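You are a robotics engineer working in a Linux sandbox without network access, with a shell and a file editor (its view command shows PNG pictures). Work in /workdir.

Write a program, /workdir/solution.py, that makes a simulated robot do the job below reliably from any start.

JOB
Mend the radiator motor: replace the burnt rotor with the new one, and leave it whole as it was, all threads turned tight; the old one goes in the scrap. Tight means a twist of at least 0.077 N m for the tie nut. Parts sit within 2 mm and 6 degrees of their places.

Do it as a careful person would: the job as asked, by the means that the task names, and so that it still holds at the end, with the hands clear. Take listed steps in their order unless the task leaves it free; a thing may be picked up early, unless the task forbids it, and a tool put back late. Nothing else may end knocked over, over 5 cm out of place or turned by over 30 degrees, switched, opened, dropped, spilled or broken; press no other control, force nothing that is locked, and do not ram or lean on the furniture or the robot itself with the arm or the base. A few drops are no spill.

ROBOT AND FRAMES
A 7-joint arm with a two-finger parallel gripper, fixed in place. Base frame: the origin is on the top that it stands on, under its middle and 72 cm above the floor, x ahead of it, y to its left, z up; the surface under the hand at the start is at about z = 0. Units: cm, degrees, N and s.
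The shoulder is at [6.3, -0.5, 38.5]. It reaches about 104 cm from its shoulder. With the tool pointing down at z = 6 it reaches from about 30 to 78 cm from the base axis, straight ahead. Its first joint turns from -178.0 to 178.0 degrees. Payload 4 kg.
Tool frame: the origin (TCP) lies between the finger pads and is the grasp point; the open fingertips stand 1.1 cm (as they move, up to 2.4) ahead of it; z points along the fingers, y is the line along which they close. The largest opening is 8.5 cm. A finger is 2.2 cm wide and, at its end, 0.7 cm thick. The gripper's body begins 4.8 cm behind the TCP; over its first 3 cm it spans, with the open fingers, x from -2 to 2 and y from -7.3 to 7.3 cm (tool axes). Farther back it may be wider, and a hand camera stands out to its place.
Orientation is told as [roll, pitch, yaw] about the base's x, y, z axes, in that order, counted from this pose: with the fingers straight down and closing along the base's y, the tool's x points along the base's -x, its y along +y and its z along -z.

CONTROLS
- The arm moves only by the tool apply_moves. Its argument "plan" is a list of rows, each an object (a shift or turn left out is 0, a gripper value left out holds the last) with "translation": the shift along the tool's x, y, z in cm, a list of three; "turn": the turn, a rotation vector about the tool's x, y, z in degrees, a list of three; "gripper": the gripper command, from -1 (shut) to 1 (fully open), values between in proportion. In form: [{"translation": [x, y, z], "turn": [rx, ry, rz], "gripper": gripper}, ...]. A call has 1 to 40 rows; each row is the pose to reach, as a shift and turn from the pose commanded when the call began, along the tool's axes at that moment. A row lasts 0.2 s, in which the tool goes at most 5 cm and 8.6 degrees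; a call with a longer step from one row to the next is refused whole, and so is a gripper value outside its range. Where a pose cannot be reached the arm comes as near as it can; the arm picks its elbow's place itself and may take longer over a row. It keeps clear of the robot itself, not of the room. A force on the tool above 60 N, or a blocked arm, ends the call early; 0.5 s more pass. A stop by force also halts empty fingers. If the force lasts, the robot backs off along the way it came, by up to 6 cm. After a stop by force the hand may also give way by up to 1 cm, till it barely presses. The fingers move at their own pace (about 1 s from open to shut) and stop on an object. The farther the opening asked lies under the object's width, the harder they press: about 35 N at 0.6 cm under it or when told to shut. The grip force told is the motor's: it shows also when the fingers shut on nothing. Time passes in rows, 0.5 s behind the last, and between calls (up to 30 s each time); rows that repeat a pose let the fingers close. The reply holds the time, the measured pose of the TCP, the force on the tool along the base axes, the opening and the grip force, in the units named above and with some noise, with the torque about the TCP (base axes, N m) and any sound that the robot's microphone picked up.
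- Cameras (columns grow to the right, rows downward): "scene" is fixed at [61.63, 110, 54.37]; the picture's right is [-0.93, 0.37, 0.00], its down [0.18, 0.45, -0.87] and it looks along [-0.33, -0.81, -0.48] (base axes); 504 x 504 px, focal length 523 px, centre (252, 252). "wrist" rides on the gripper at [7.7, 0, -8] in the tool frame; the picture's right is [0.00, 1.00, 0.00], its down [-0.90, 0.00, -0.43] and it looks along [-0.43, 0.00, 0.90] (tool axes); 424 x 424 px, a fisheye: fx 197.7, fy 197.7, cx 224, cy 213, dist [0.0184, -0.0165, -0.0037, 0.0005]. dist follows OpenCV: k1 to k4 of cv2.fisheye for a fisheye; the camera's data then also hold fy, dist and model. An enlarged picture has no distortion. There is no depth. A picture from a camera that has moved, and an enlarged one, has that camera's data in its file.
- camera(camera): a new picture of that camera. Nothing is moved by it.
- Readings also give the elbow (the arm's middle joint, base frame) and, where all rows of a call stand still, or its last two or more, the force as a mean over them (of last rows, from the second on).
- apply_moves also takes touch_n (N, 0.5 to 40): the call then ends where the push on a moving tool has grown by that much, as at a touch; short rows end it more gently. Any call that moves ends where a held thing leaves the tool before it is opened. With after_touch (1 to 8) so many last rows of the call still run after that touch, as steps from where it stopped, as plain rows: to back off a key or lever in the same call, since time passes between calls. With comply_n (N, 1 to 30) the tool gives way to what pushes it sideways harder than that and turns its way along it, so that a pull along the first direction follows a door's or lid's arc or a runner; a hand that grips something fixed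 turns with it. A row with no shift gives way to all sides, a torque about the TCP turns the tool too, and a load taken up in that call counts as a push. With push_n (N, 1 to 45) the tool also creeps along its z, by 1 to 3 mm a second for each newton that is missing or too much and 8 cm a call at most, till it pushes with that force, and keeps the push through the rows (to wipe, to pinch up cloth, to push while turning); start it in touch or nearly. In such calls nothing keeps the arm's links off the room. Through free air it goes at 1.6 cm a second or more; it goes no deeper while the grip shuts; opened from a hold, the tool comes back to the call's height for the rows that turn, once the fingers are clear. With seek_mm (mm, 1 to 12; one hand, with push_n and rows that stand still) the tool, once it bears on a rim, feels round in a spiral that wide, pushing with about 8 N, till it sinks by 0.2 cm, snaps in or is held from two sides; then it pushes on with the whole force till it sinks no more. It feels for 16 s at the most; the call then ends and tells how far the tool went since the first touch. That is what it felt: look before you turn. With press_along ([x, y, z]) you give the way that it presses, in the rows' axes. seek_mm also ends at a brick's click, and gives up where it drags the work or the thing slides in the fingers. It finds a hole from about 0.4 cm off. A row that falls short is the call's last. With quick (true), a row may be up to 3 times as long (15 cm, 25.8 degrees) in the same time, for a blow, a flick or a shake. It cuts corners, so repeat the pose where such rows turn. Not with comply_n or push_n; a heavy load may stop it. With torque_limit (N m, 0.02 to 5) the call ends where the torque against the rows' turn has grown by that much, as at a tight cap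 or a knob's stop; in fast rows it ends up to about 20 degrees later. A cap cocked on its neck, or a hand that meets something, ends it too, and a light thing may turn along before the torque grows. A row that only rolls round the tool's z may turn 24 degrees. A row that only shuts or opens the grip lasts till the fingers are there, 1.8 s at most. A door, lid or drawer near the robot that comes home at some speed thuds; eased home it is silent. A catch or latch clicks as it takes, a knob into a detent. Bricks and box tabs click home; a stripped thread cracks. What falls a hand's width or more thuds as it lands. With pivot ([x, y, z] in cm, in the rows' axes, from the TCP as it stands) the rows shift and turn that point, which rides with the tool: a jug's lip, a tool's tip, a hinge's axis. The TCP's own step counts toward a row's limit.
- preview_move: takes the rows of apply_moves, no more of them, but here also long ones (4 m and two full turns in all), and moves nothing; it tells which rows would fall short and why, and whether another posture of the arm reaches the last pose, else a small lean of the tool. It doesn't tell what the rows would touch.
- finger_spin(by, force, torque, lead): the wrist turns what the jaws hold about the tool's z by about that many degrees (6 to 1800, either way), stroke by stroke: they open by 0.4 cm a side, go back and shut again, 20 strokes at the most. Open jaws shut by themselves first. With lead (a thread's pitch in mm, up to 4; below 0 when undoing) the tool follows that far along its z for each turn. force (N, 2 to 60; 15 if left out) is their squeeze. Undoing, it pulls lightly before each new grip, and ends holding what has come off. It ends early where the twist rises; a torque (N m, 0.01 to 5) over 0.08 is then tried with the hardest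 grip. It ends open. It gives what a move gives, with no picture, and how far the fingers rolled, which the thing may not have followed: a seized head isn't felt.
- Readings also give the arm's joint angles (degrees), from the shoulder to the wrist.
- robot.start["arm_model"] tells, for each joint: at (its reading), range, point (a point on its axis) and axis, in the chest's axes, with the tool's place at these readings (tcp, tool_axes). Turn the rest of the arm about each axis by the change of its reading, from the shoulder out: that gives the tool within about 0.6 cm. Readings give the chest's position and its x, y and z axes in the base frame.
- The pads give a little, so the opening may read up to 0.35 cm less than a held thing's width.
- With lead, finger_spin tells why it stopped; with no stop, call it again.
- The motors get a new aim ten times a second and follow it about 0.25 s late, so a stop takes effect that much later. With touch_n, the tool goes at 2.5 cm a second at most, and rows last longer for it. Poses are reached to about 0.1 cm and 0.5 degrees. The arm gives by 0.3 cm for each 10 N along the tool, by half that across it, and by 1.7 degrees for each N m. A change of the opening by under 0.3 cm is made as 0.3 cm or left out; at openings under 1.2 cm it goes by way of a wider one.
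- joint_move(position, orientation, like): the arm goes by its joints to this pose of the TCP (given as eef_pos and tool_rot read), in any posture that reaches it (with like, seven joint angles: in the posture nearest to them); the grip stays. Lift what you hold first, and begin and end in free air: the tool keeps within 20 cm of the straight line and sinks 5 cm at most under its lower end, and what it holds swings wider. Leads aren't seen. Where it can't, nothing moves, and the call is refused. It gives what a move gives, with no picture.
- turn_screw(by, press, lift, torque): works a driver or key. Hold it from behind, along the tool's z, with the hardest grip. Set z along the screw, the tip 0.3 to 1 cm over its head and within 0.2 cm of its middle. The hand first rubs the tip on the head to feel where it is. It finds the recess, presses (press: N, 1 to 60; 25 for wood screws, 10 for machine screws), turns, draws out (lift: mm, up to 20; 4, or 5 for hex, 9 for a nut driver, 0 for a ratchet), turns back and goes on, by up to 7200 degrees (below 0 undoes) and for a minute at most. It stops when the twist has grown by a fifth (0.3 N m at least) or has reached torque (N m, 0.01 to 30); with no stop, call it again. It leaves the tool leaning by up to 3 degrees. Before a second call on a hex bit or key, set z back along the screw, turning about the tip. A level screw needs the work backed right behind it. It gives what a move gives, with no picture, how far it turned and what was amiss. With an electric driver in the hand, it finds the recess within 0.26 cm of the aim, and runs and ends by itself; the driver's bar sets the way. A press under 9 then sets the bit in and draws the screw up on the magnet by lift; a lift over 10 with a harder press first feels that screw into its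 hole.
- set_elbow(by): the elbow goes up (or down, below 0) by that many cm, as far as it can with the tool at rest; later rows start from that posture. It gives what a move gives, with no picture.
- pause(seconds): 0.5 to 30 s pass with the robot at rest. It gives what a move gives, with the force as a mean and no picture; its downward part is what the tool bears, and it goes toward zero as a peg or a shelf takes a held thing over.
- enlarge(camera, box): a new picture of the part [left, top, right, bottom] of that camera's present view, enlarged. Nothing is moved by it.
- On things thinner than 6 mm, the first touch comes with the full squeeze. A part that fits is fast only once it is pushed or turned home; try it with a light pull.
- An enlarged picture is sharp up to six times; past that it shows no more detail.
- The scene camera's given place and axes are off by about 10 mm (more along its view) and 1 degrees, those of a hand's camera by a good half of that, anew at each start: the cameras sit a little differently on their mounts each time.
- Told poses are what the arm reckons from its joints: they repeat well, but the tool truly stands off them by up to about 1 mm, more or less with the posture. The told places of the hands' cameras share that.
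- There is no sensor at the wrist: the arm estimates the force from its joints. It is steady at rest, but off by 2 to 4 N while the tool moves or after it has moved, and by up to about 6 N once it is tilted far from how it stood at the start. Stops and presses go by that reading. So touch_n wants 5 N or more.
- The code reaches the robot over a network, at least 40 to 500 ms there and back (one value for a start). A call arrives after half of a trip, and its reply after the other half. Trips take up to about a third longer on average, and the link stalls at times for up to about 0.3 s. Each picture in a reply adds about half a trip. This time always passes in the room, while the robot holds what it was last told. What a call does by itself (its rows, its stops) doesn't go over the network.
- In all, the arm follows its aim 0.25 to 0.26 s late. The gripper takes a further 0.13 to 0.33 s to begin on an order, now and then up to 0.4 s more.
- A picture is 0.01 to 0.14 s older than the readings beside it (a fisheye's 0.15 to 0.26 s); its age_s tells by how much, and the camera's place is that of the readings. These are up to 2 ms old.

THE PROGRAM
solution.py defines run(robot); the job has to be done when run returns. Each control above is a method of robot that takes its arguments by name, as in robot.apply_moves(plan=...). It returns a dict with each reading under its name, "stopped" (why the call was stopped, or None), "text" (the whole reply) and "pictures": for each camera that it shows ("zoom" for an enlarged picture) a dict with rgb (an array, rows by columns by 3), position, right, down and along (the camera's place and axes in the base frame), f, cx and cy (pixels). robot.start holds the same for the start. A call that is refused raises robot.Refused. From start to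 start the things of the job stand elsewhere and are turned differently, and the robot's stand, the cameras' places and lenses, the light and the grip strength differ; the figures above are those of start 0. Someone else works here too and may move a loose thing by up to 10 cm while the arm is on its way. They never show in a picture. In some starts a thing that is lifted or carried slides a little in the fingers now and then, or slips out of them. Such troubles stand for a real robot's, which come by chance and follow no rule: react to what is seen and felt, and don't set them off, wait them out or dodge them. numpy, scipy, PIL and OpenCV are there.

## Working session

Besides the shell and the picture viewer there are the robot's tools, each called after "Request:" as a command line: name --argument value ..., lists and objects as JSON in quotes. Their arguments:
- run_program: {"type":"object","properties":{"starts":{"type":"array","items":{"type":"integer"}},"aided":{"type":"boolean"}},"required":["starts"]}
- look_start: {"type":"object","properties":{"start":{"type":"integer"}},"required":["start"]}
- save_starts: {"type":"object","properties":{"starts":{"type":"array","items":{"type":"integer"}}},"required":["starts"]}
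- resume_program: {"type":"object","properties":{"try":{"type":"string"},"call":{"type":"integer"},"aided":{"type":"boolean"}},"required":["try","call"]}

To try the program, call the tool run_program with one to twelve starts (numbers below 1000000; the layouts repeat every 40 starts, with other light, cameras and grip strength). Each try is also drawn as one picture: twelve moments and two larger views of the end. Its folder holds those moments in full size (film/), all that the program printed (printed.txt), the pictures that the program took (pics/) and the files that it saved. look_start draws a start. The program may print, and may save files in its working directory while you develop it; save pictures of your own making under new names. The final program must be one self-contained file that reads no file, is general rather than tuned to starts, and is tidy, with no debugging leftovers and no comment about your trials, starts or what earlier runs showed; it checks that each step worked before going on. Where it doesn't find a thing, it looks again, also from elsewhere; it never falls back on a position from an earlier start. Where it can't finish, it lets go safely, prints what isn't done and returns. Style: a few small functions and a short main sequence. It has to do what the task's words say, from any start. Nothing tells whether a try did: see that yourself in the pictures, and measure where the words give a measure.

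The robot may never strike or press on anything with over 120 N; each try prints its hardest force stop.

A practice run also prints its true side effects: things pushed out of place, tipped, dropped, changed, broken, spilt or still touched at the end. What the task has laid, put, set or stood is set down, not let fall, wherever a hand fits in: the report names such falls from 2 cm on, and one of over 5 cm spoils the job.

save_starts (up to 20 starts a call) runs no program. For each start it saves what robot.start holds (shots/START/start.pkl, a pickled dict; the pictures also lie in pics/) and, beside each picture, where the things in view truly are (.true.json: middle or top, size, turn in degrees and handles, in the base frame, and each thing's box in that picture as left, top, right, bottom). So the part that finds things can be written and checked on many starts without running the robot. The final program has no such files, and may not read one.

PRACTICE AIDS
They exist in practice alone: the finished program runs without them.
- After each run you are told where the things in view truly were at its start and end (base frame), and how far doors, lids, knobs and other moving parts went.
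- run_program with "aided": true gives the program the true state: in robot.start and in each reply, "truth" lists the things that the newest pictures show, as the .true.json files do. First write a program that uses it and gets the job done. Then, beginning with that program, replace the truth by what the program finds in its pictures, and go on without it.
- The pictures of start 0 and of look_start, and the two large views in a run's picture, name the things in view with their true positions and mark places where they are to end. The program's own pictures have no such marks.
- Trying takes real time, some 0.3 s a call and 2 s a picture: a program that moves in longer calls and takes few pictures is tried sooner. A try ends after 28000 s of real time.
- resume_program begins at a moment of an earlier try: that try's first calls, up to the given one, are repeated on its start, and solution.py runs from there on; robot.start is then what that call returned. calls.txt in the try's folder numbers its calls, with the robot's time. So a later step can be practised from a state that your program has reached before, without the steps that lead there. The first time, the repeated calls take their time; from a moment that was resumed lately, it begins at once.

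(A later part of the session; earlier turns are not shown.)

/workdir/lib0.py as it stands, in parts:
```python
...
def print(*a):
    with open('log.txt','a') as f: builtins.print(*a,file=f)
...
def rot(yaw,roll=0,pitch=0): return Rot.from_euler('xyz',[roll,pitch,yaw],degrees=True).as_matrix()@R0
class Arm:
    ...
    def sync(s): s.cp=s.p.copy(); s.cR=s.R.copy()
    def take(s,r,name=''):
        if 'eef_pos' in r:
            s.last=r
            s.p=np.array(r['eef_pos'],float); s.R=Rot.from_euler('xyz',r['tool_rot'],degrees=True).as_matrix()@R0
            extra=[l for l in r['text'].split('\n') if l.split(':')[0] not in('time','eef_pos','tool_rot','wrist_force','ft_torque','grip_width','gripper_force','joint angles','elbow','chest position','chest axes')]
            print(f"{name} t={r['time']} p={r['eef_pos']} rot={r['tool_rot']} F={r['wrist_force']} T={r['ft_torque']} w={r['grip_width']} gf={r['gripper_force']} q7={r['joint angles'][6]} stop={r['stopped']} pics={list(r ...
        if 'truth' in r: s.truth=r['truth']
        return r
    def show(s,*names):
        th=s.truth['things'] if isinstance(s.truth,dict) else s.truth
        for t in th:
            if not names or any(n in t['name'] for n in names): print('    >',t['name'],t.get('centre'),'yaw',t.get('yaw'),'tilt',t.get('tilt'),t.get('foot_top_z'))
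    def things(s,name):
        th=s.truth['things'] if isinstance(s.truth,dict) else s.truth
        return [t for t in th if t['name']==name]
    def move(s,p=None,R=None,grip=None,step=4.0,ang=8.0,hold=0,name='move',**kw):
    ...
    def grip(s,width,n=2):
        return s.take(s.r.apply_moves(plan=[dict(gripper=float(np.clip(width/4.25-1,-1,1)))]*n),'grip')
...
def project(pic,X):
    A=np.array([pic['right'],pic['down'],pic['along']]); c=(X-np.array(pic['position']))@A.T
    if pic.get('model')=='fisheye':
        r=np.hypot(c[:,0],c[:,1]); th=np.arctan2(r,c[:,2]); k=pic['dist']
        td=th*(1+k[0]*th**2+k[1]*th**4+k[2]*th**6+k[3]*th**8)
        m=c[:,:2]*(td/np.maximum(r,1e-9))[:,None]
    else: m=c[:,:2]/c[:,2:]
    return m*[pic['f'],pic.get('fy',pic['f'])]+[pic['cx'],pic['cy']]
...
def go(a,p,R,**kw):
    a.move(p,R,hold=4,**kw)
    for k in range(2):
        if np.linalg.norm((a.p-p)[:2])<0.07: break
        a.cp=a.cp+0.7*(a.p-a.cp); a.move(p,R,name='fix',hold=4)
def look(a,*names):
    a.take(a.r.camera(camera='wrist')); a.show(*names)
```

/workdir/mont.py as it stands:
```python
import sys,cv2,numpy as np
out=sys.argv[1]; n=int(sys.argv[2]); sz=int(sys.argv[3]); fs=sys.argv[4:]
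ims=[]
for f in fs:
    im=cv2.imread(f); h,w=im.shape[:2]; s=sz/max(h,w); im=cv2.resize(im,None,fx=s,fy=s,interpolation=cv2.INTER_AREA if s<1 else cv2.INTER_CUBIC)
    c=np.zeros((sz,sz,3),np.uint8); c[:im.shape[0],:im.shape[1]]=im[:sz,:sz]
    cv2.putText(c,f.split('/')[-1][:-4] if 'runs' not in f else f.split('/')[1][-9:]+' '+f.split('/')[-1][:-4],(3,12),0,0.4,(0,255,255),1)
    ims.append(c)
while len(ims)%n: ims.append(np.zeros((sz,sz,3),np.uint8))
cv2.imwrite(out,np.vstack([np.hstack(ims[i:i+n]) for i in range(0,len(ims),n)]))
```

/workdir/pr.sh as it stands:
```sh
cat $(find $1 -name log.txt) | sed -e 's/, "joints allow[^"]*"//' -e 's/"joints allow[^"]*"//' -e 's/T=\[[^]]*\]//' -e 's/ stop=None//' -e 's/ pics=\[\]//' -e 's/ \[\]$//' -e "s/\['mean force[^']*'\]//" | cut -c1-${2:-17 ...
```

```bash
cd /workdir; ls runs/012_start0/pics/ runs/012_start0/film | tr '\n' ' ' | cut -c1-900; grep -o "{'name': 'end cover[^}]*}" runs/012_start0/log.txt; diff <(sed -n 285,319p runs/011_start0/calls.txt) <(sed -n 285,319p runs/012_start0/calls.txt) | head -30;  python3 mont.py v/a.png 2 504 $(ls runs/012_start0/pics/*.png | head -3) $(ls runs/012_start0/film/*.png | tail -1)
```

```text
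runs/012_start0/film: 00_538s.png 01_538s.png 02_567s.png 03_567s.png 04_567s.png 05_597s.png 06_597s.png 07_629s.png 08_629s.png 09_629s.png 10_634s.png 11_634s.png  runs/012_start0/pics/: 350_zoom.json 350_zoom.png 353_wrist.json 353_wrist.png 354_wrist.json 354_wrist.png 355_zoom.json 355_zoom.png 360_wrist.json 360_wrist.png 363_wrist.json 363_wrist.png 366_wrist.json 366_wrist.png 369_wrist.json 369_wrist.png 373_wrist.json 373_wrist.png 376_wrist.json 376_wrist.png 379_wrist.json 379_wrist.png 
{'name': 'end cover', 'centre': [27.7, 39.2, 14.6], 'size': [13.3, 9.2, 4.2], 'yaw': 88.0, 'tilt': 8, 'foot_top_z': [11.4, 17.8]}
10,35c10,35
< 294 596.0 s apply_moves
< 295 596.1 s camera
< 296 597.7 s apply_moves
< 297 598.8 s apply_moves
< 298 598.8 s camera
< 299 600.2 s apply_moves
< 300 601.5 s apply_moves
< 301 603.5 s apply_moves
< 302 605.0 s apply_moves
< 303 606.7 s apply_moves
< 304 608.9 s apply_moves
< 305 609.0 s camera
< 306 609.0 s camera
< 307 609.1 s enlarge
< 308 611.6 s apply_moves
< 309 611.6 s camera
< 310 611.7 s camera
< 311 611.8 s enlarge
< 312 676.0 s finger_spin
< 313 676.1 s camera
< 314 676.1 s camera
< 315 676.2 s enlarge
< 316 747.7 s finger_spin
< 317 747.8 s camera
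< 318 747.8 s camera
< 319 747.9 s enlarge
---
> 294 593.2 s apply_moves
> 295 593.2 s camera
```

View /workdir/v/a.png

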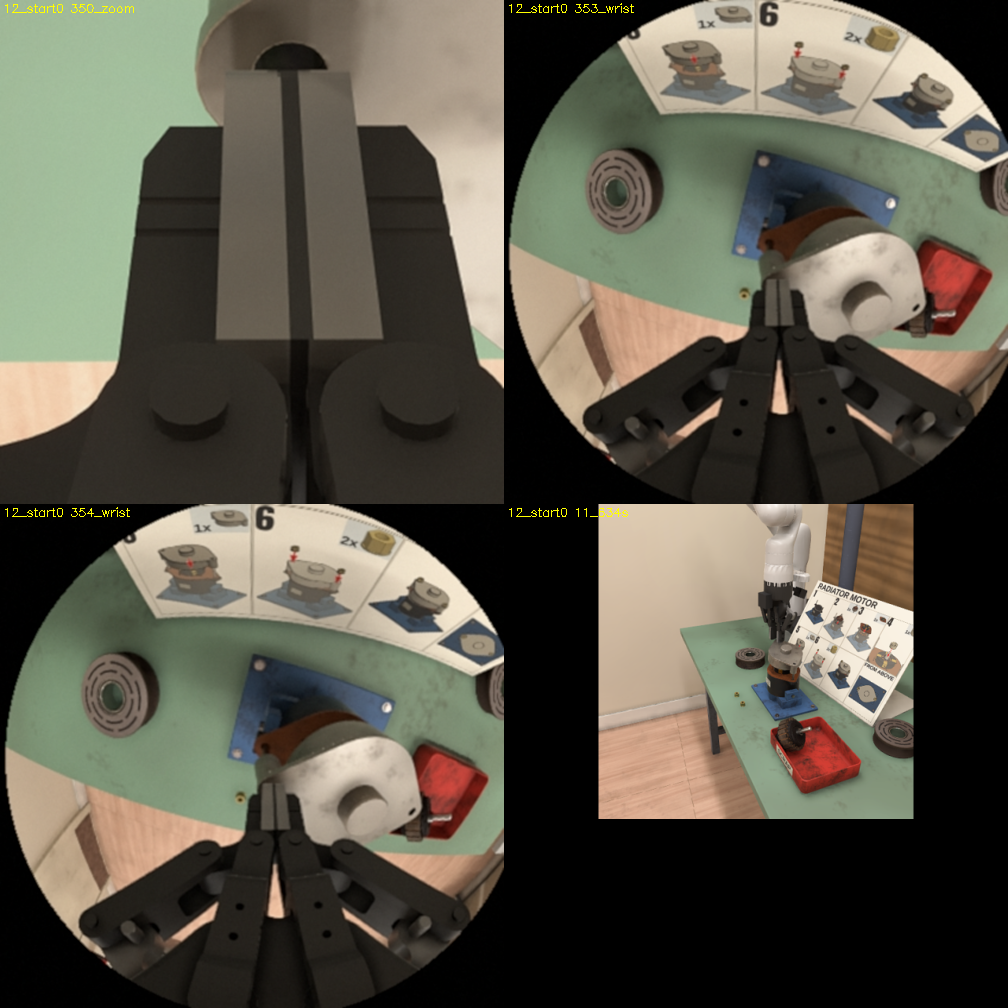

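```bash
cd /workdir; cat >> lib0.py <<'E'
import pickle
DATA=[]
def keep(tag,a,pic):
    DATA.append(dict(tag=tag,pic=pic,p=a.p.copy(),R=a.R.copy(),w=a.last['grip_width'],q=a.last['joint angles'],truth=a.truth))
def dump(): pickle.dump(DATA,open('data.pkl','wb'))
def wrap(x): return (x+180)%360-180
def posture(p,yaw):
    d=np.array(p[:2])-[6,0]; az=np.degrees(np.arctan2(d[1],d[0])); r=np.hypot(*d); h=p[2]+30.96-38.5; L=np.hypot(r,h)
    q4=np.degrees(np.arccos(np.clip((L*L-42.08**2-31.43**2)/(2*42.08*31.43),-1,1)))
    q2=90-np.degrees(np.arctan2(h,r))-np.degrees(np.arccos(np.clip((L*L+42.08**2-31.43**2)/(2*42.08*L),-1,1)))
    return [float(x) for x in (az,q2,0,q4,0,180-q2-q4,wrap(180+yaw-az))]
def jmove(a,p,yaw):
    q=posture(p,yaw); r=a.take(a.r.joint_move(position=[float(x) for x in p],orientation=[0,0,float(wrap(yaw))],like=q),'jmove'); a.sync()
    print('   like',np.round(q,1),'got',r['joint angles'],'want',np.round(p,2),round(wrap(yaw),1)); a.take(a.r.pause(seconds=0.6),'  pause'); a.sync()
def shot(a,tag):
    pic=a.take(a.r.camera(camera='wrist'))['pictures']['wrist']; keep(tag,a,pic); a.pic=pic; return pic
def zoom(a,tag,X,half):
    u,v=project(a.pic,np.array([X],float))[0]; u=np.clip(u,half,424-half); v=np.clip(v,half,424-half)
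    keep(tag,a,a.zoom([u-half,v-half,u+half,v+half]))
E
cat > e9.py <<'E'
def run(robot):
    a=Arm(robot); t0=time.time(); Z=np.array([0,0,1.])
    try:
        c=a.things('end cover')[0]; M=np.array(c['centre'])*[1,1,0]; my=c['yaw']; U=np.array([np.cos(np.radians(my)),np.sin(np.radians(my)),0]); V=np.cross(Z,U)
        N=np.array(a.things('new rotor')[0]['centre'])*[1,1,0]; a.show()
        hy=my+90
        jmove(a,M+38*Z,hy); shot(a,'over'); a.show('rotor','tray','pulley')
        jmove(a,M+21*Z,hy)
        q7=a.last['joint angles'][6]
        for dy in (0,-90*np.sign(q7),-180*np.sign(q7),90*np.sign(q7) if abs(q7)<82 else 60*np.sign(q7)):
            if dy: jmove(a,M+21*Z,hy+dy)
            shot(a,'cal')
            for s in(-1,1): zoom(a,'calnut',M+s*5.7*U+13.3*Z,35)
        jmove(a,M+30*Z,hy); shot(a,'cal')
        for s in(-1,1): zoom(a,'calnut',M+s*5.7*U+13.3*Z,35)
        a.grip(2.0); shot(a,'fingers'); zoom(a,'fingers',a.p-1.0*Z,50)
        a.grip(5)
        jmove(a,N+24*Z,hy); shot(a,'rotor_hi'); a.show('rotor','tray','pulley')
        N=np.array(a.things('new rotor')[0]['centre'])*[1,1,0]
        go(a,N+16*Z,rot(hy)); shot(a,'rotor'); a.show('rotor','tray','pulley'); zoom(a,'rotor',N+8*Z,70)
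        N=np.array(a.things('new rotor')[0]['centre'])*[1,1,0]
        go(a,N+10.2*Z,rot(hy),step=1,touch_n=10); look(a,'rotor'); a.grip(0); a.move(N+16*Z,step=1); look(a,'rotor'); a.move(N+27*Z,hold=3); shot(a,'held'); zoom(a,'held',N+25*Z,80); a.show('rotor')
        for k in range(2):
            a.move(M+27*Z,hold=2); look(a,'rotor'); a.move(N+27*Z,hold=2); look(a,'rotor')
        shot(a,'held'); zoom(a,'held',N+25*Z,80)
        go(a,N+13*Z,rot(hy)); a.move(N+9.5*Z,step=0.3,touch_n=7); a.grip(5); a.move(N+20*Z); look(a,'rotor')
    finally:
        print(time.time()-t0); dump()
E
cat lib0.py e9.py > solution.py
```

```text
(no output)
```

Request:
run_program --starts '[1,2,3,4,5,6,7,8,9,10,14,18]' --aided true

```text
start 1: the program ran to its end; ended at 122 s after 62 calls; force stops 0; side effects: none; picture: runs/013_start1/film.png
truly, at the start (base frame, cm): new rotor middle [28.0, 29.0, 5.5], turned 125.0 degrees; brush plate middle [28.0, 54.0, 10.1], turned 90.0 degrees; end cover middle [28.0, 54.0, 11.7], turned 90.0 degrees; tie nut middle [28.0, 48.3, 12.8], turned 90.0 degrees; tie nut middle [28.0, 59.7, 12.8], turned 90.0 degrees; scrap top [32.0, 78.0, 0.4], turned 90.0 degrees; old pulley middle [28.0, 29.0, 1.7], turned 125.0 degrees; leaflet middle [-8.7, 44.2, 13.3], turned 92.0 degrees
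truly, at the end (base frame, cm): new rotor middle [28.0, 29.0, 5.5], turned 125.0 degrees; brush plate middle [28.0, 54.0, 10.1], turned 90.0 degrees; end cover middle [28.0, 54.0, 11.7], turned 90.0 degrees; tie nut middle [28.0, 48.3, 12.8], turned 90.0 degrees; tie nut middle [28.0, 59.7, 12.8], turned 90.0 degrees; scrap top [32.0, 78.0, 0.4], turned 90.0 degrees; old pulley middle [28.0, 29.0, 1.7], turned 125.0 degrees; leaflet middle [-8.7, 44.2, 13.3], turned 92.0 degrees

start 2: the program crashed; ended at 59 s after 33 calls; force stops 0; side effects: none; picture: runs/013_start2/film.png
truly, at the start (base frame, cm): new rotor middle [70.9, -34.4, 5.5], turned 138.0 degrees; brush plate middle [52.3, -19.8, 10.1], turned 135.0 degrees; end cover middle [52.3, -19.8, 11.7], turned 135.0 degrees; tie nut middle [56.4, -23.8, 12.8], turned 135.0 degrees; tie nut middle [48.3, -15.8, 12.8], turned 135.0 degrees; scrap top [38.2, 0.0, 0.4], turned 135.0 degrees; leaflet middle [36.6, -49.3, 13.3], turned 123.0 degrees; old pulley middle [70.9, -34.4, 1.7], turned 138.0 degrees; scrap tray middle [38.2, 0.0, 2.0], turned 135.0 degrees; old pulley middle [21.2, -12.7, 1.7], turned 135.0 degrees
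truly, at the end (base frame, cm): new rotor middle [70.9, -34.4, 5.5], turned 138.0 degrees; brush plate middle [52.3, -19.8, 10.1], turned 135.0 degrees; end cover middle [52.3, -19.8, 11.7], turned 135.0 degrees; tie nut middle [56.4, -23.8, 12.8], turned 135.0 degrees; tie nut middle [48.3, -15.8, 12.8], turned 135.0 degrees; scrap top [38.2, 0.0, 0.4], turned 135.0 degrees; old pulley middle [70.9, -34.4, 1.7], turned 138.0 degrees; scrap tray middle [38.2, 0.0, 2.0], turned 135.0 degrees; leaflet middle [36.6, -49.3, 13.3], turned 123.0 degrees; old pulley middle [21.2, -12.7, 1.7], turned 135.0 degrees
Traceback (most recent call last):
  File "solution.py", line 107, in run
    jmove(a,N+24*Z,hy); shot(a,'rotor_hi'); a.show('rotor','tray','pulley')
    ~~~~~^^^^^^^^^^^^^
  File "solution.py", line 83, in jmove
    q=posture(p,yaw); r=a.take(a.r.joint_move(position=[float(x) for x in p],orientation=[0,0,float(wrap(yaw))],like=q),'jmove'); a.sync()
                               ~~~~~~~~~~~~~~^^^^^^^^^^^^^^^^^^^^^^^^^^^^^^^^^^^^^^^^^^^^^^^^^^^^^^^^^^^^^^^^^^^^^^^^^^
Refused: it found no way there; nothing moved

start 3: the program ran to its end; ended at 86 s after 61 calls; force stops 0; side effects: none; picture: runs/013_start3/film.png
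truly, at the start (base frame, cm): new rotor middle [72.7, 22.2, 5.5], turned -173.0 degrees; brush plate middle [51.0, 23.0, 10.1], turned 180.0 degrees; end cover middle [51.0, 23.0, 11.7], turned 180.0 degrees; tie nut middle [56.7, 23.0, 12.8], turned 180.0 degrees; tie nut middle [45.3, 23.0, 12.8], turned 180.0 degrees; scrap top [27.0, 27.0, 0.4], turned 180.0 degrees; scrap tray middle [27.0, 27.0, 2.0], turned 180.0 degrees; old pulley middle [24.0, 6.0, 1.7], turned 180.0 degrees; leaflet middle [56.4, -4.3, 13.3], turned 171.0 degrees; old pulley middle [72.7, 22.2, 1.7], turned -173.0 degrees
truly, at the end (base frame, cm): new rotor middle [72.6, 22.1, 5.5], turned -172.0 degrees; brush plate middle [51.0, 23.0, 10.1], turned 180.0 degrees; end cover middle [51.0, 23.0, 11.7], turned 180.0 degrees; tie nut middle [56.7, 23.0, 12.8], turned 180.0 degrees; tie nut middle [45.3, 23.0, 12.8], turned 180.0 degrees; scrap top [27.0, 27.0, 0.4], turned 180.0 degrees; old pulley middle [72.7, 22.2, 1.7], turned -173.0 degrees; leaflet middle [56.4, -4.3, 13.3], turned 171.0 degrees

start 4: the program ran to its end; ended at 83 s after 63 calls; force stops 0; side effects: none; picture: runs/013_start4/film.png
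truly, at the start (base frame, cm): new rotor middle [38.0, 32.5, 5.5], turned -54.0 degrees; brush plate middle [29.7, 39.6, 10.1], turned 45.0 degrees; end cover middle [29.7, 39.6, 11.7], turned 45.0 degrees; tie nut middle [25.7, 35.6, 12.8], turned 45.0 degrees; tie nut middle [33.7, 43.6, 12.8], turned 45.0 degrees; scrap top [49.5, 53.7, 0.4], turned 45.0 degrees; leaflet middle [5.6, 52.6, 13.3], turned 42.0 degrees; old pulley middle [15.6, 24.0, 1.7], turned 45.0 degrees
truly, at the end (base frame, cm): new rotor middle [38.0, 32.5, 5.5], turned -54.0 degrees; brush plate middle [29.7, 39.6, 10.1], turned 45.0 degrees; end cover middle [29.7, 39.6, 11.7], turned 45.0 degrees; tie nut middle [25.7, 35.6, 12.8], turned 45.0 degrees; tie nut middle [33.7, 43.6, 12.8], turned 45.0 degrees; scrap top [49.5, 53.7, 0.4], turned 45.0 degrees; old pulley middle [15.6, 24.0, 1.7], turned 45.0 degrees; scrap tray middle [49.5, 53.7, 2.0], turned 45.0 degrees; leaflet middle [5.6, 52.6, 13.3], turned 42.0 degrees; old pulley middle [36.8, 70.7, 1.7], turned 45.0 degrees

start 5: the program ran to its end; ended at 115 s after 62 calls; force stops 0; side effects: none; picture: runs/013_start5/film.png
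truly, at the start (base frame, cm): new rotor middle [36.4, 13.8, 5.5], turned 79.0 degrees; brush plate middle [50.9, 25.5, 10.1], turned 45.0 degrees; end cover middle [50.9, 25.5, 11.7], turned 45.0 degrees; tie nut middle [46.9, 21.4, 12.8], turned 45.0 degrees; tie nut middle [54.9, 29.5, 12.8], turned 45.0 degrees; scrap top [70.7, 39.6, 0.4], turned 45.0 degrees; leaflet middle [20.6, 43.9, 13.3], turned 41.0 degrees; old pulley middle [36.4, 13.8, 1.7], turned 79.0 degrees; old pulley middle [58.0, 56.6, 1.7], turned 45.0 degrees; scrap tray middle [70.7, 39.6, 2.0], turned 45.0 degrees
truly, at the end (base frame, cm): new rotor middle [36.3, 13.8, 5.5], turned 80.0 degrees; brush plate middle [50.9, 25.5, 10.1], turned 45.0 degrees; end cover middle [50.9, 25.5, 11.7], turned 45.0 degrees; tie nut middle [46.9, 21.4, 12.8], turned 45.0 degrees; tie nut middle [54.9, 29.5, 12.8], turned 45.0 degrees; scrap top [70.7, 39.6, 0.4], turned 45.0 degrees; old pulley middle [36.4, 13.8, 1.7], turned 79.0 degrees; leaflet middle [20.6, 43.9, 13.3], turned 41.0 degrees

start 6: the program ran to its end; ended at 89 s after 62 calls; force stops 0; side effects: none; picture: runs/013_start6/film.png
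truly, at the start (base frame, cm): new rotor middle [36.7, -9.4, 5.5], turned -20.0 degrees; brush plate middle [54.0, -18.0, 10.1], turned 0.0 degrees; end cover middle [54.0, -18.0, 11.7], turned 0.0 degrees; tie nut middle [48.3, -18.0, 12.8], turned 0.0 degrees; tie nut middle [59.7, -18.0, 12.8], turned 0.0 degrees; scrap top [78.0, -22.0, 0.4], turned 0.0 degrees; leaflet middle [42.0, 9.8, 13.3], turned -3.0 degrees; old pulley middle [36.7, -9.4, 1.7], turned -20.0 degrees
truly, at the end (base frame, cm): new rotor middle [36.7, -9.4, 5.5], turned -20.0 degrees; brush plate middle [54.0, -18.0, 10.1], turned 0.0 degrees; end cover middle [54.0, -18.0, 11.7], turned 0.0 degrees; tie nut middle [48.3, -18.0, 12.8], turned 0.0 degrees; tie nut middle [59.7, -18.0, 12.8], turned 0.0 degrees; scrap top [78.0, -22.0, 0.4], turned 0.0 degrees; old pulley middle [36.7, -9.4, 1.7], turned -20.0 degrees; leaflet middle [42.0, 9.8, 13.3], turned -3.0 degrees

start 7: the program ran to its end; ended at 78 s after 61 calls; force stops 0; side effects: none; picture: runs/013_start7/film.png
truly, at the start (base frame, cm): new rotor middle [31.5, 19.0, 5.5], turned 50.0 degrees; brush plate middle [43.8, 32.5, 10.1], turned 45.0 degrees; end cover middle [43.8, 32.5, 11.7], turned 45.0 degrees; tie nut middle [39.8, 28.5, 12.8], turned 45.0 degrees; tie nut middle [47.9, 36.6, 12.8], turned 45.0 degrees; scrap top [63.6, 46.7, 0.4], turned 45.0 degrees
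truly, at the end (base frame, cm): new rotor middle [31.5, 19.1, 5.5], turned 50.0 degrees; brush plate middle [43.8, 32.5, 10.1], turned 45.0 degrees; end cover middle [43.8, 32.5, 11.7], turned 45.0 degrees; tie nut middle [39.8, 28.5, 12.8], turned 45.0 degrees; tie nut middle [47.9, 36.6, 12.8], turned 45.0 degrees; scrap top [63.6, 46.7, 0.4], turned 45.0 degrees; old pulley middle [31.5, 19.0, 1.7], turned 50.0 degrees; leaflet middle [20.0, 48.2, 13.3], turned 34.0 degrees

start 8: the program ran to its end; ended at 89 s after 62 calls; force stops 0; side effects: none; picture: runs/013_start8/film.png
truly, at the start (base frame, cm): new rotor middle [41.8, -3.9, 5.5], turned 81.0 degrees; brush plate middle [50.9, 18.4, 10.1], turned 45.0 degrees; end cover middle [50.9, 18.4, 11.7], turned 45.0 degrees; tie nut middle [46.9, 14.4, 12.8], turned 45.0 degrees; tie nut middle [54.9, 22.4, 12.8], turned 45.0 degrees; scrap top [70.7, 32.5, 0.4], turned 45.0 degrees; leaflet middle [29.3, 31.3, 13.3], turned 60.0 degrees; old pulley middle [58.0, 49.5, 1.7], turned 45.0 degrees; scrap tray middle [70.7, 32.5, 2.0], turned 45.0 degrees
truly, at the end (base frame, cm): new rotor middle [41.7, -3.8, 5.5], turned 81.0 degrees; brush plate middle [50.9, 18.4, 10.1], turned 45.0 degrees; end cover middle [50.9, 18.4, 11.7], turned 45.0 degrees; tie nut middle [46.9, 14.4, 12.8], turned 45.0 degrees; tie nut middle [54.9, 22.4, 12.8], turned 45.0 degrees; scrap top [70.7, 32.5, 0.4], turned 45.0 degrees; old pulley middle [41.8, -3.9, 1.7], turned 81.0 degrees; leaflet middle [29.3, 31.3, 13.3], turned 60.0 degrees

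start 9: the program ran to its end; ended at 91 s after 63 calls; force stops 0; side effects: none; picture: runs/013_start9/film.png
truly, at the start (base frame, cm): new rotor middle [32.1, 19.2, 5.5], turned 64.0 degrees; brush plate middle [43.8, 32.5, 10.1], turned 45.0 degrees; end cover middle [43.8, 32.5, 11.7], turned 45.0 degrees; tie nut middle [39.8, 28.5, 12.8], turned 45.0 degrees; tie nut middle [47.9, 36.6, 12.8], turned 45.0 degrees; scrap top [63.6, 46.7, 0.4], turned 45.0 degrees; leaflet middle [18.6, 42.9, 13.3], turned 30.0 degrees; old pulley middle [32.1, 19.2, 1.7], turned 64.0 degrees
truly, at the end (base frame, cm): new rotor middle [32.0, 19.2, 5.5], turned 64.0 degrees; brush plate middle [43.8, 32.5, 10.1], turned 45.0 degrees; end cover middle [43.8, 32.5, 11.7], turned 45.0 degrees; tie nut middle [39.8, 28.5, 12.8], turned 45.0 degrees; tie nut middle [47.9, 36.6, 12.8], turned 45.0 degrees; scrap top [63.6, 46.7, 0.4], turned 45.0 degrees; old pulley middle [32.1, 19.2, 1.7], turned 64.0 degrees; leaflet middle [18.6, 42.9, 13.3], turned 30.0 degrees

start 10: the program ran to its end; ended at 122 s after 62 calls; force stops 0; side effects: none; picture: runs/013_start10/film.png
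truly, at the start (base frame, cm): new rotor middle [34.0, 9.6, 5.5], turned 54.0 degrees; brush plate middle [58.0, 18.4, 10.1], turned 45.0 degrees; end cover middle [58.0, 18.4, 11.7], turned 45.0 degrees; tie nut middle [54.0, 14.4, 12.8], turned 45.0 degrees; tie nut middle [62.0, 22.4, 12.8], turned 45.0 degrees; scrap top [77.8, 32.5, 0.4], turned 45.0 degrees; leaflet middle [38.6, 49.6, 13.3], turned 43.0 degrees; old pulley middle [34.0, 9.6, 1.7], turned 54.0 degrees
truly, at the end (base frame, cm): new rotor middle [34.0, 9.6, 5.5], turned 55.0 degrees; brush plate middle [58.0, 18.4, 10.1], turned 45.0 degrees; end cover middle [58.0, 18.4, 11.7], turned 45.0 degrees; tie nut middle [54.0, 14.4, 12.8], turned 45.0 degrees; tie nut middle [62.0, 22.4, 12.8], turned 45.0 degrees; scrap top [77.8, 32.5, 0.4], turned 45.0 degrees; old pulley middle [34.0, 9.6, 1.7], turned 54.0 degrees; leaflet middle [38.6, 49.6, 13.3], turned 43.0 degrees

start 14: the program ran to its end; ended at 88 s after 62 calls; force stops 0; side effects: none; picture: runs/013_start14/film.png
truly, at the start (base frame, cm): new rotor middle [34.7, 23.3, 5.5], turned 65.0 degrees; brush plate middle [33.0, 44.0, 10.1], turned 90.0 degrees; end cover middle [33.0, 44.0, 11.7], turned 90.0 degrees; tie nut middle [33.0, 38.3, 12.8], turned 90.0 degrees; tie nut middle [33.0, 49.7, 12.8], turned 90.0 degrees; scrap top [37.0, 68.0, 0.4], turned 90.0 degrees; old pulley middle [34.7, 23.3, 1.7], turned 65.0 degrees
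truly, at the end (base frame, cm): new rotor middle [34.6, 23.2, 5.5], turned 65.0 degrees; brush plate middle [33.0, 44.0, 10.1], turned 90.0 degrees; end cover middle [33.0, 44.0, 11.7], turned 90.0 degrees; tie nut middle [33.0, 38.3, 12.8], turned 90.0 degrees; tie nut middle [33.0, 49.7, 12.8], turned 90.0 degrees; scrap top [37.0, 68.0, 0.4], turned 90.0 degrees; old pulley middle [34.7, 23.3, 1.7], turned 65.0 degrees

start 18: the program ran to its end; ended at 92 s after 62 calls; force stops 0; side effects: none; picture: runs/013_start18/film.png
truly, at the start (base frame, cm): new rotor middle [24.3, 35.8, 5.5], turned 72.0 degrees; brush plate middle [23.0, 54.0, 10.1], turned 90.0 degrees; end cover middle [23.0, 54.0, 11.7], turned 90.0 degrees; tie nut middle [23.0, 48.3, 12.8], turned 90.0 degrees; tie nut middle [23.0, 59.7, 12.8], turned 90.0 degrees; scrap top [27.0, 78.0, 0.4], turned 90.0 degrees; old pulley middle [24.3, 35.8, 1.7], turned 72.0 degrees
truly, at the end (base frame, cm): new rotor middle [24.3, 35.7, 5.5], turned 72.0 degrees; brush plate middle [23.0, 54.0, 10.1], turned 90.0 degrees; end cover middle [23.0, 54.0, 11.7], turned 90.0 degrees; tie nut middle [23.0, 48.3, 12.8], turned 90.0 degrees; tie nut middle [23.0, 59.7, 12.8], turned 90.0 degrees; scrap top [27.0, 78.0, 0.4], turned 90.0 degrees; old pulley middle [24.3, 35.8, 1.7], turned 72.0 degrees; leaflet middle [-2.0, 48.9, 13.3], turned 72.0 degrees
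```

```bash
cd /workdir; sh pr.sh runs/013_start3 150 | grep -v -e '^grip' -e '^  pause' | head -24; for s in 1 3 4 5 6 7 8 9 10 14 18; do echo "$s: $(grep -c 'new rotor' runs/013_start$s/log.txt) $(grep 'new rotor' runs/013_start$s/log.txt | awk '{print $6,$10}' | tr '\n' ' ') $(tail -1 runs/013_start$s/log.txt)"; done
```

```text
start t=0.0 p=[41.06, 27.62, 33.59] rot=[0.1, -0.1, -0.1] F=[0.0, 0.0, 0.0]  w=8.5 gf=0.0 q7=135.9 pics=['scene', 'wrist']
    > new rotor [72.7, 22.2, 5.5] yaw -173.0 tilt 0 [0.0, 11.0]
    > brush plate [51.0, 23.0, 10.1] yaw 180.0 tilt 0 [9.3, 10.9]
    > end cover [51.0, 23.0, 11.7] yaw 180.0 tilt 0 [9.6, 13.8]
    > tie nut [56.7, 23.0, 12.8] yaw 180.0 tilt 0 [12.3, 13.3]
    > tie nut [45.3, 23.0, 12.8] yaw 180.0 tilt 0 [12.3, 13.3]
    > scrap None yaw 180.0 tilt None None
    > scrap tray [27.0, 27.0, 2.0] yaw 180.0 tilt 0 [0.0, 4.0]
    > old pulley [24.0, 6.0, 1.7] yaw 180.0 tilt 0 [0.0, 3.3]
    > leaflet [56.4, -4.3, 13.3] yaw 171.0 tilt 0 [0.0, 26.5]
    > old pulley [72.7, 22.2, 1.7] yaw -173.0 tilt 0 [0.0, 3.3]
jmove t=4.4 p=[50.96, 22.97, 37.97] rot=[-0.1, -0.1, -90.0] F=[0.7, 1.1, -0.8]  w=8.5 gf=0.1 q7=63.4
   like [27.1 28.1  0.  74.1  0.  77.8 62.9] got [27.4, 28.1, 0.8, 74.1, -0.4, 78.0, 63.4] want [51. 23. 38.] -90.0
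    > new rotor [72.7, 22.2, 5.5] yaw -173.0 tilt 0 [0.0, 11.0]
    > old pulley [72.7, 22.2, 1.7] yaw -173.0 tilt 0 [0.0, 3.3]
    > scrap tray [27.0, 27.0, 2.0] yaw 180.0 tilt 0 [0.0, 4.0]
jmove t=7.9 p=[51.03, 23.02, 20.97] rot=[-0.1, -0.1, -90.0] F=[0.6, 0.1, 0.4]  w=8.5 gf=0.0 q7=63.7
   like [27.1 38.1  0.  90.5  0.  51.3 62.9] got [27.6, 38.3, 1.1, 90.3, -0.8, 51.6, 63.7] want [51. 23. 21.] -90.0
jmove t=14.8 p=[51.02, 22.97, 20.96] rot=[-0.2, -0.1, -180.0] F=[1.5, 1.5, -0.4]  w=8.5 gf=0.1 q7=-26.3
   like [ 27.1  38.1   0.   90.5   0.   51.3 -27.1] got [27.0, 38.2, 0.4, 90.5, -0.6, 51.3, -26.3] want [51. 23. 21.] -180.0
jmove t=21.7 p=[51.04, 22.97, 20.99] rot=[-0.1, -0.2, 90.2] F=[0.6, 0.6, 0.9]  w=8.5 gf=0.0 q7=-115.5
   like [  27.1   38.1    0.    90.5    0.    51.3 -117.1] got [27.7, 38.0, 1.5, 90.7, -1.3, 51.1, -115.5] want [51. 23. 21.] 90.0
jmove t=37.6 p=[51.01, 22.99, 20.99] rot=[0.1, -0.1, 0.0] F=[0.9, 1.3, -0.5]  w=8.5 gf=0.1 q7=152.8
   like [ 27.1  38.1   0.   90.5   0.   51.3 152.9] got [26.5, 38.1, -0.6, 90.7, 0.4, 51.1, 152.8] want [51. 23. 21.] 0.0
1: 12 5.5] 0 5.5] 0 5.5] 0 5.5] 0 5.5] 0 11.3] 0 22.3] 0 22.3] 0 22.3] 1 22.3] 1 22.3] 1 5.5] 0  87.19008779525757
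3: 12 5.5] 0 5.5] 0 5.5] 0 5.5] 0 5.5] 0 11.2] 1 22.2] 1 22.3] 1 22.2] 1 22.3] 1 22.2] 1 5.5] 0  73.16403102874756
4: 12 5.5] 0 5.5] 0 5.5] 0 5.5] 0 5.5] 0 11.3] 0 22.3] 0 22.2] 0 22.2] 0 22.2] 0 22.3] 0 5.5] 0  71.21618723869324
5: 12 5.5] 0 5.5] 0 5.5] 0 5.5] 0 5.5] 0 11.3] 1 22.3] 0 22.3] 0 22.3] 0 22.3] 0 22.3] 0 5.5] 0  85.83232140541077
6: 12 5.5] 0 5.5] 0 5.5] 0 5.5] 0 5.5] 0 11.3] 0 22.3] 0 22.2] 0 22.3] 0 22.2] 0 22.3] 0 5.5] 0  73.23870015144348
7: 12 5.5] 0 5.5] 0 5.5] 0 5.5] 0 5.5] 0 11.3] 0 22.3] 0 22.2] 0 22.3] 0 22.3] 0 22.3] 0 5.5] 0  63.9088978767395
8: 12 5.5] 0 5.5] 0 5.5] 0 5.5] 0 5.5] 0 11.3] 0 22.3] 0 22.2] 0 22.3] 0 22.2] 0 22.3] 0 5.5] 0  67.79063105583191
9: 12 5.5] 0 5.5] 0 5.5] 0 5.5] 0 5.5] 0 11.3] 0 22.3] 0 22.2] 0 22.3] 0 22.2] 0 22.3] 0 5.5] 0  75.59777092933655
10: 12 5.5] 0 5.5] 0 5.5] 0 5.5] 0 5.5] 0 11.3] 0 22.3] 0 22.3] 0 22.3] 0 22.3] 0 22.3] 0 5.5] 0  93.04078197479248
14: 12 5.5] 0 5.5] 0 5.5] 0 5.5] 0 5.5] 0 11.3] 0 22.3] 0 22.2] 0 22.3] 0 22.2] 0 22.3] 0 5.5] 0  69.5131721496582
18: 12 5.5] 0 5.5] 0 5.5] 0 5.5] 0 5.5] 0 11.3] 1 22.3] 1 22.3] 1 22.3] 1 22.3] 1 22.3] 1 5.5] 0  72.20898866653442
```

```bash
cd /workdir; cat > dat.py <<'E'
import pickle,glob,numpy as np,cv2
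def load(run): return pickle.load(open(glob.glob(f'runs/{run}/**/data.pkl',recursive=True)[0],'rb'))
def sheet(ims,n,out='v/a.png',sz=None):
    if sz: ims=[cv2.resize(i,(sz,sz*i.shape[0]//i.shape[1]),interpolation=cv2.INTER_AREA) for i in ims]
    ims=list(ims)
    while len(ims)%n: ims.append(np.zeros_like(ims[0]))
    cv2.imwrite(out,np.vstack([np.hstack(ims[i:i+n]) for i in range(0,len(ims),n)])[:,:,::-1])
S13=[1,2,3,4,5,6,7,8,9,10,14,18]
E
python3 -c "
from dat import *
ims=[]
for s in S13[::2]+[18]:
    D=load(f'013_start{s}')
    g=lambda t:[d['pic']['rgb'] for d in D if d['tag']==t]
    ims+= [g('over')[0],g('calnut')[0],g('calnut')[2],g('calnut')[3],g('calnut')[5],g('fingers')[1],g('rotor')[1]]
sheet(ims,7,sz=260)
"
```

```text
(no output)
```

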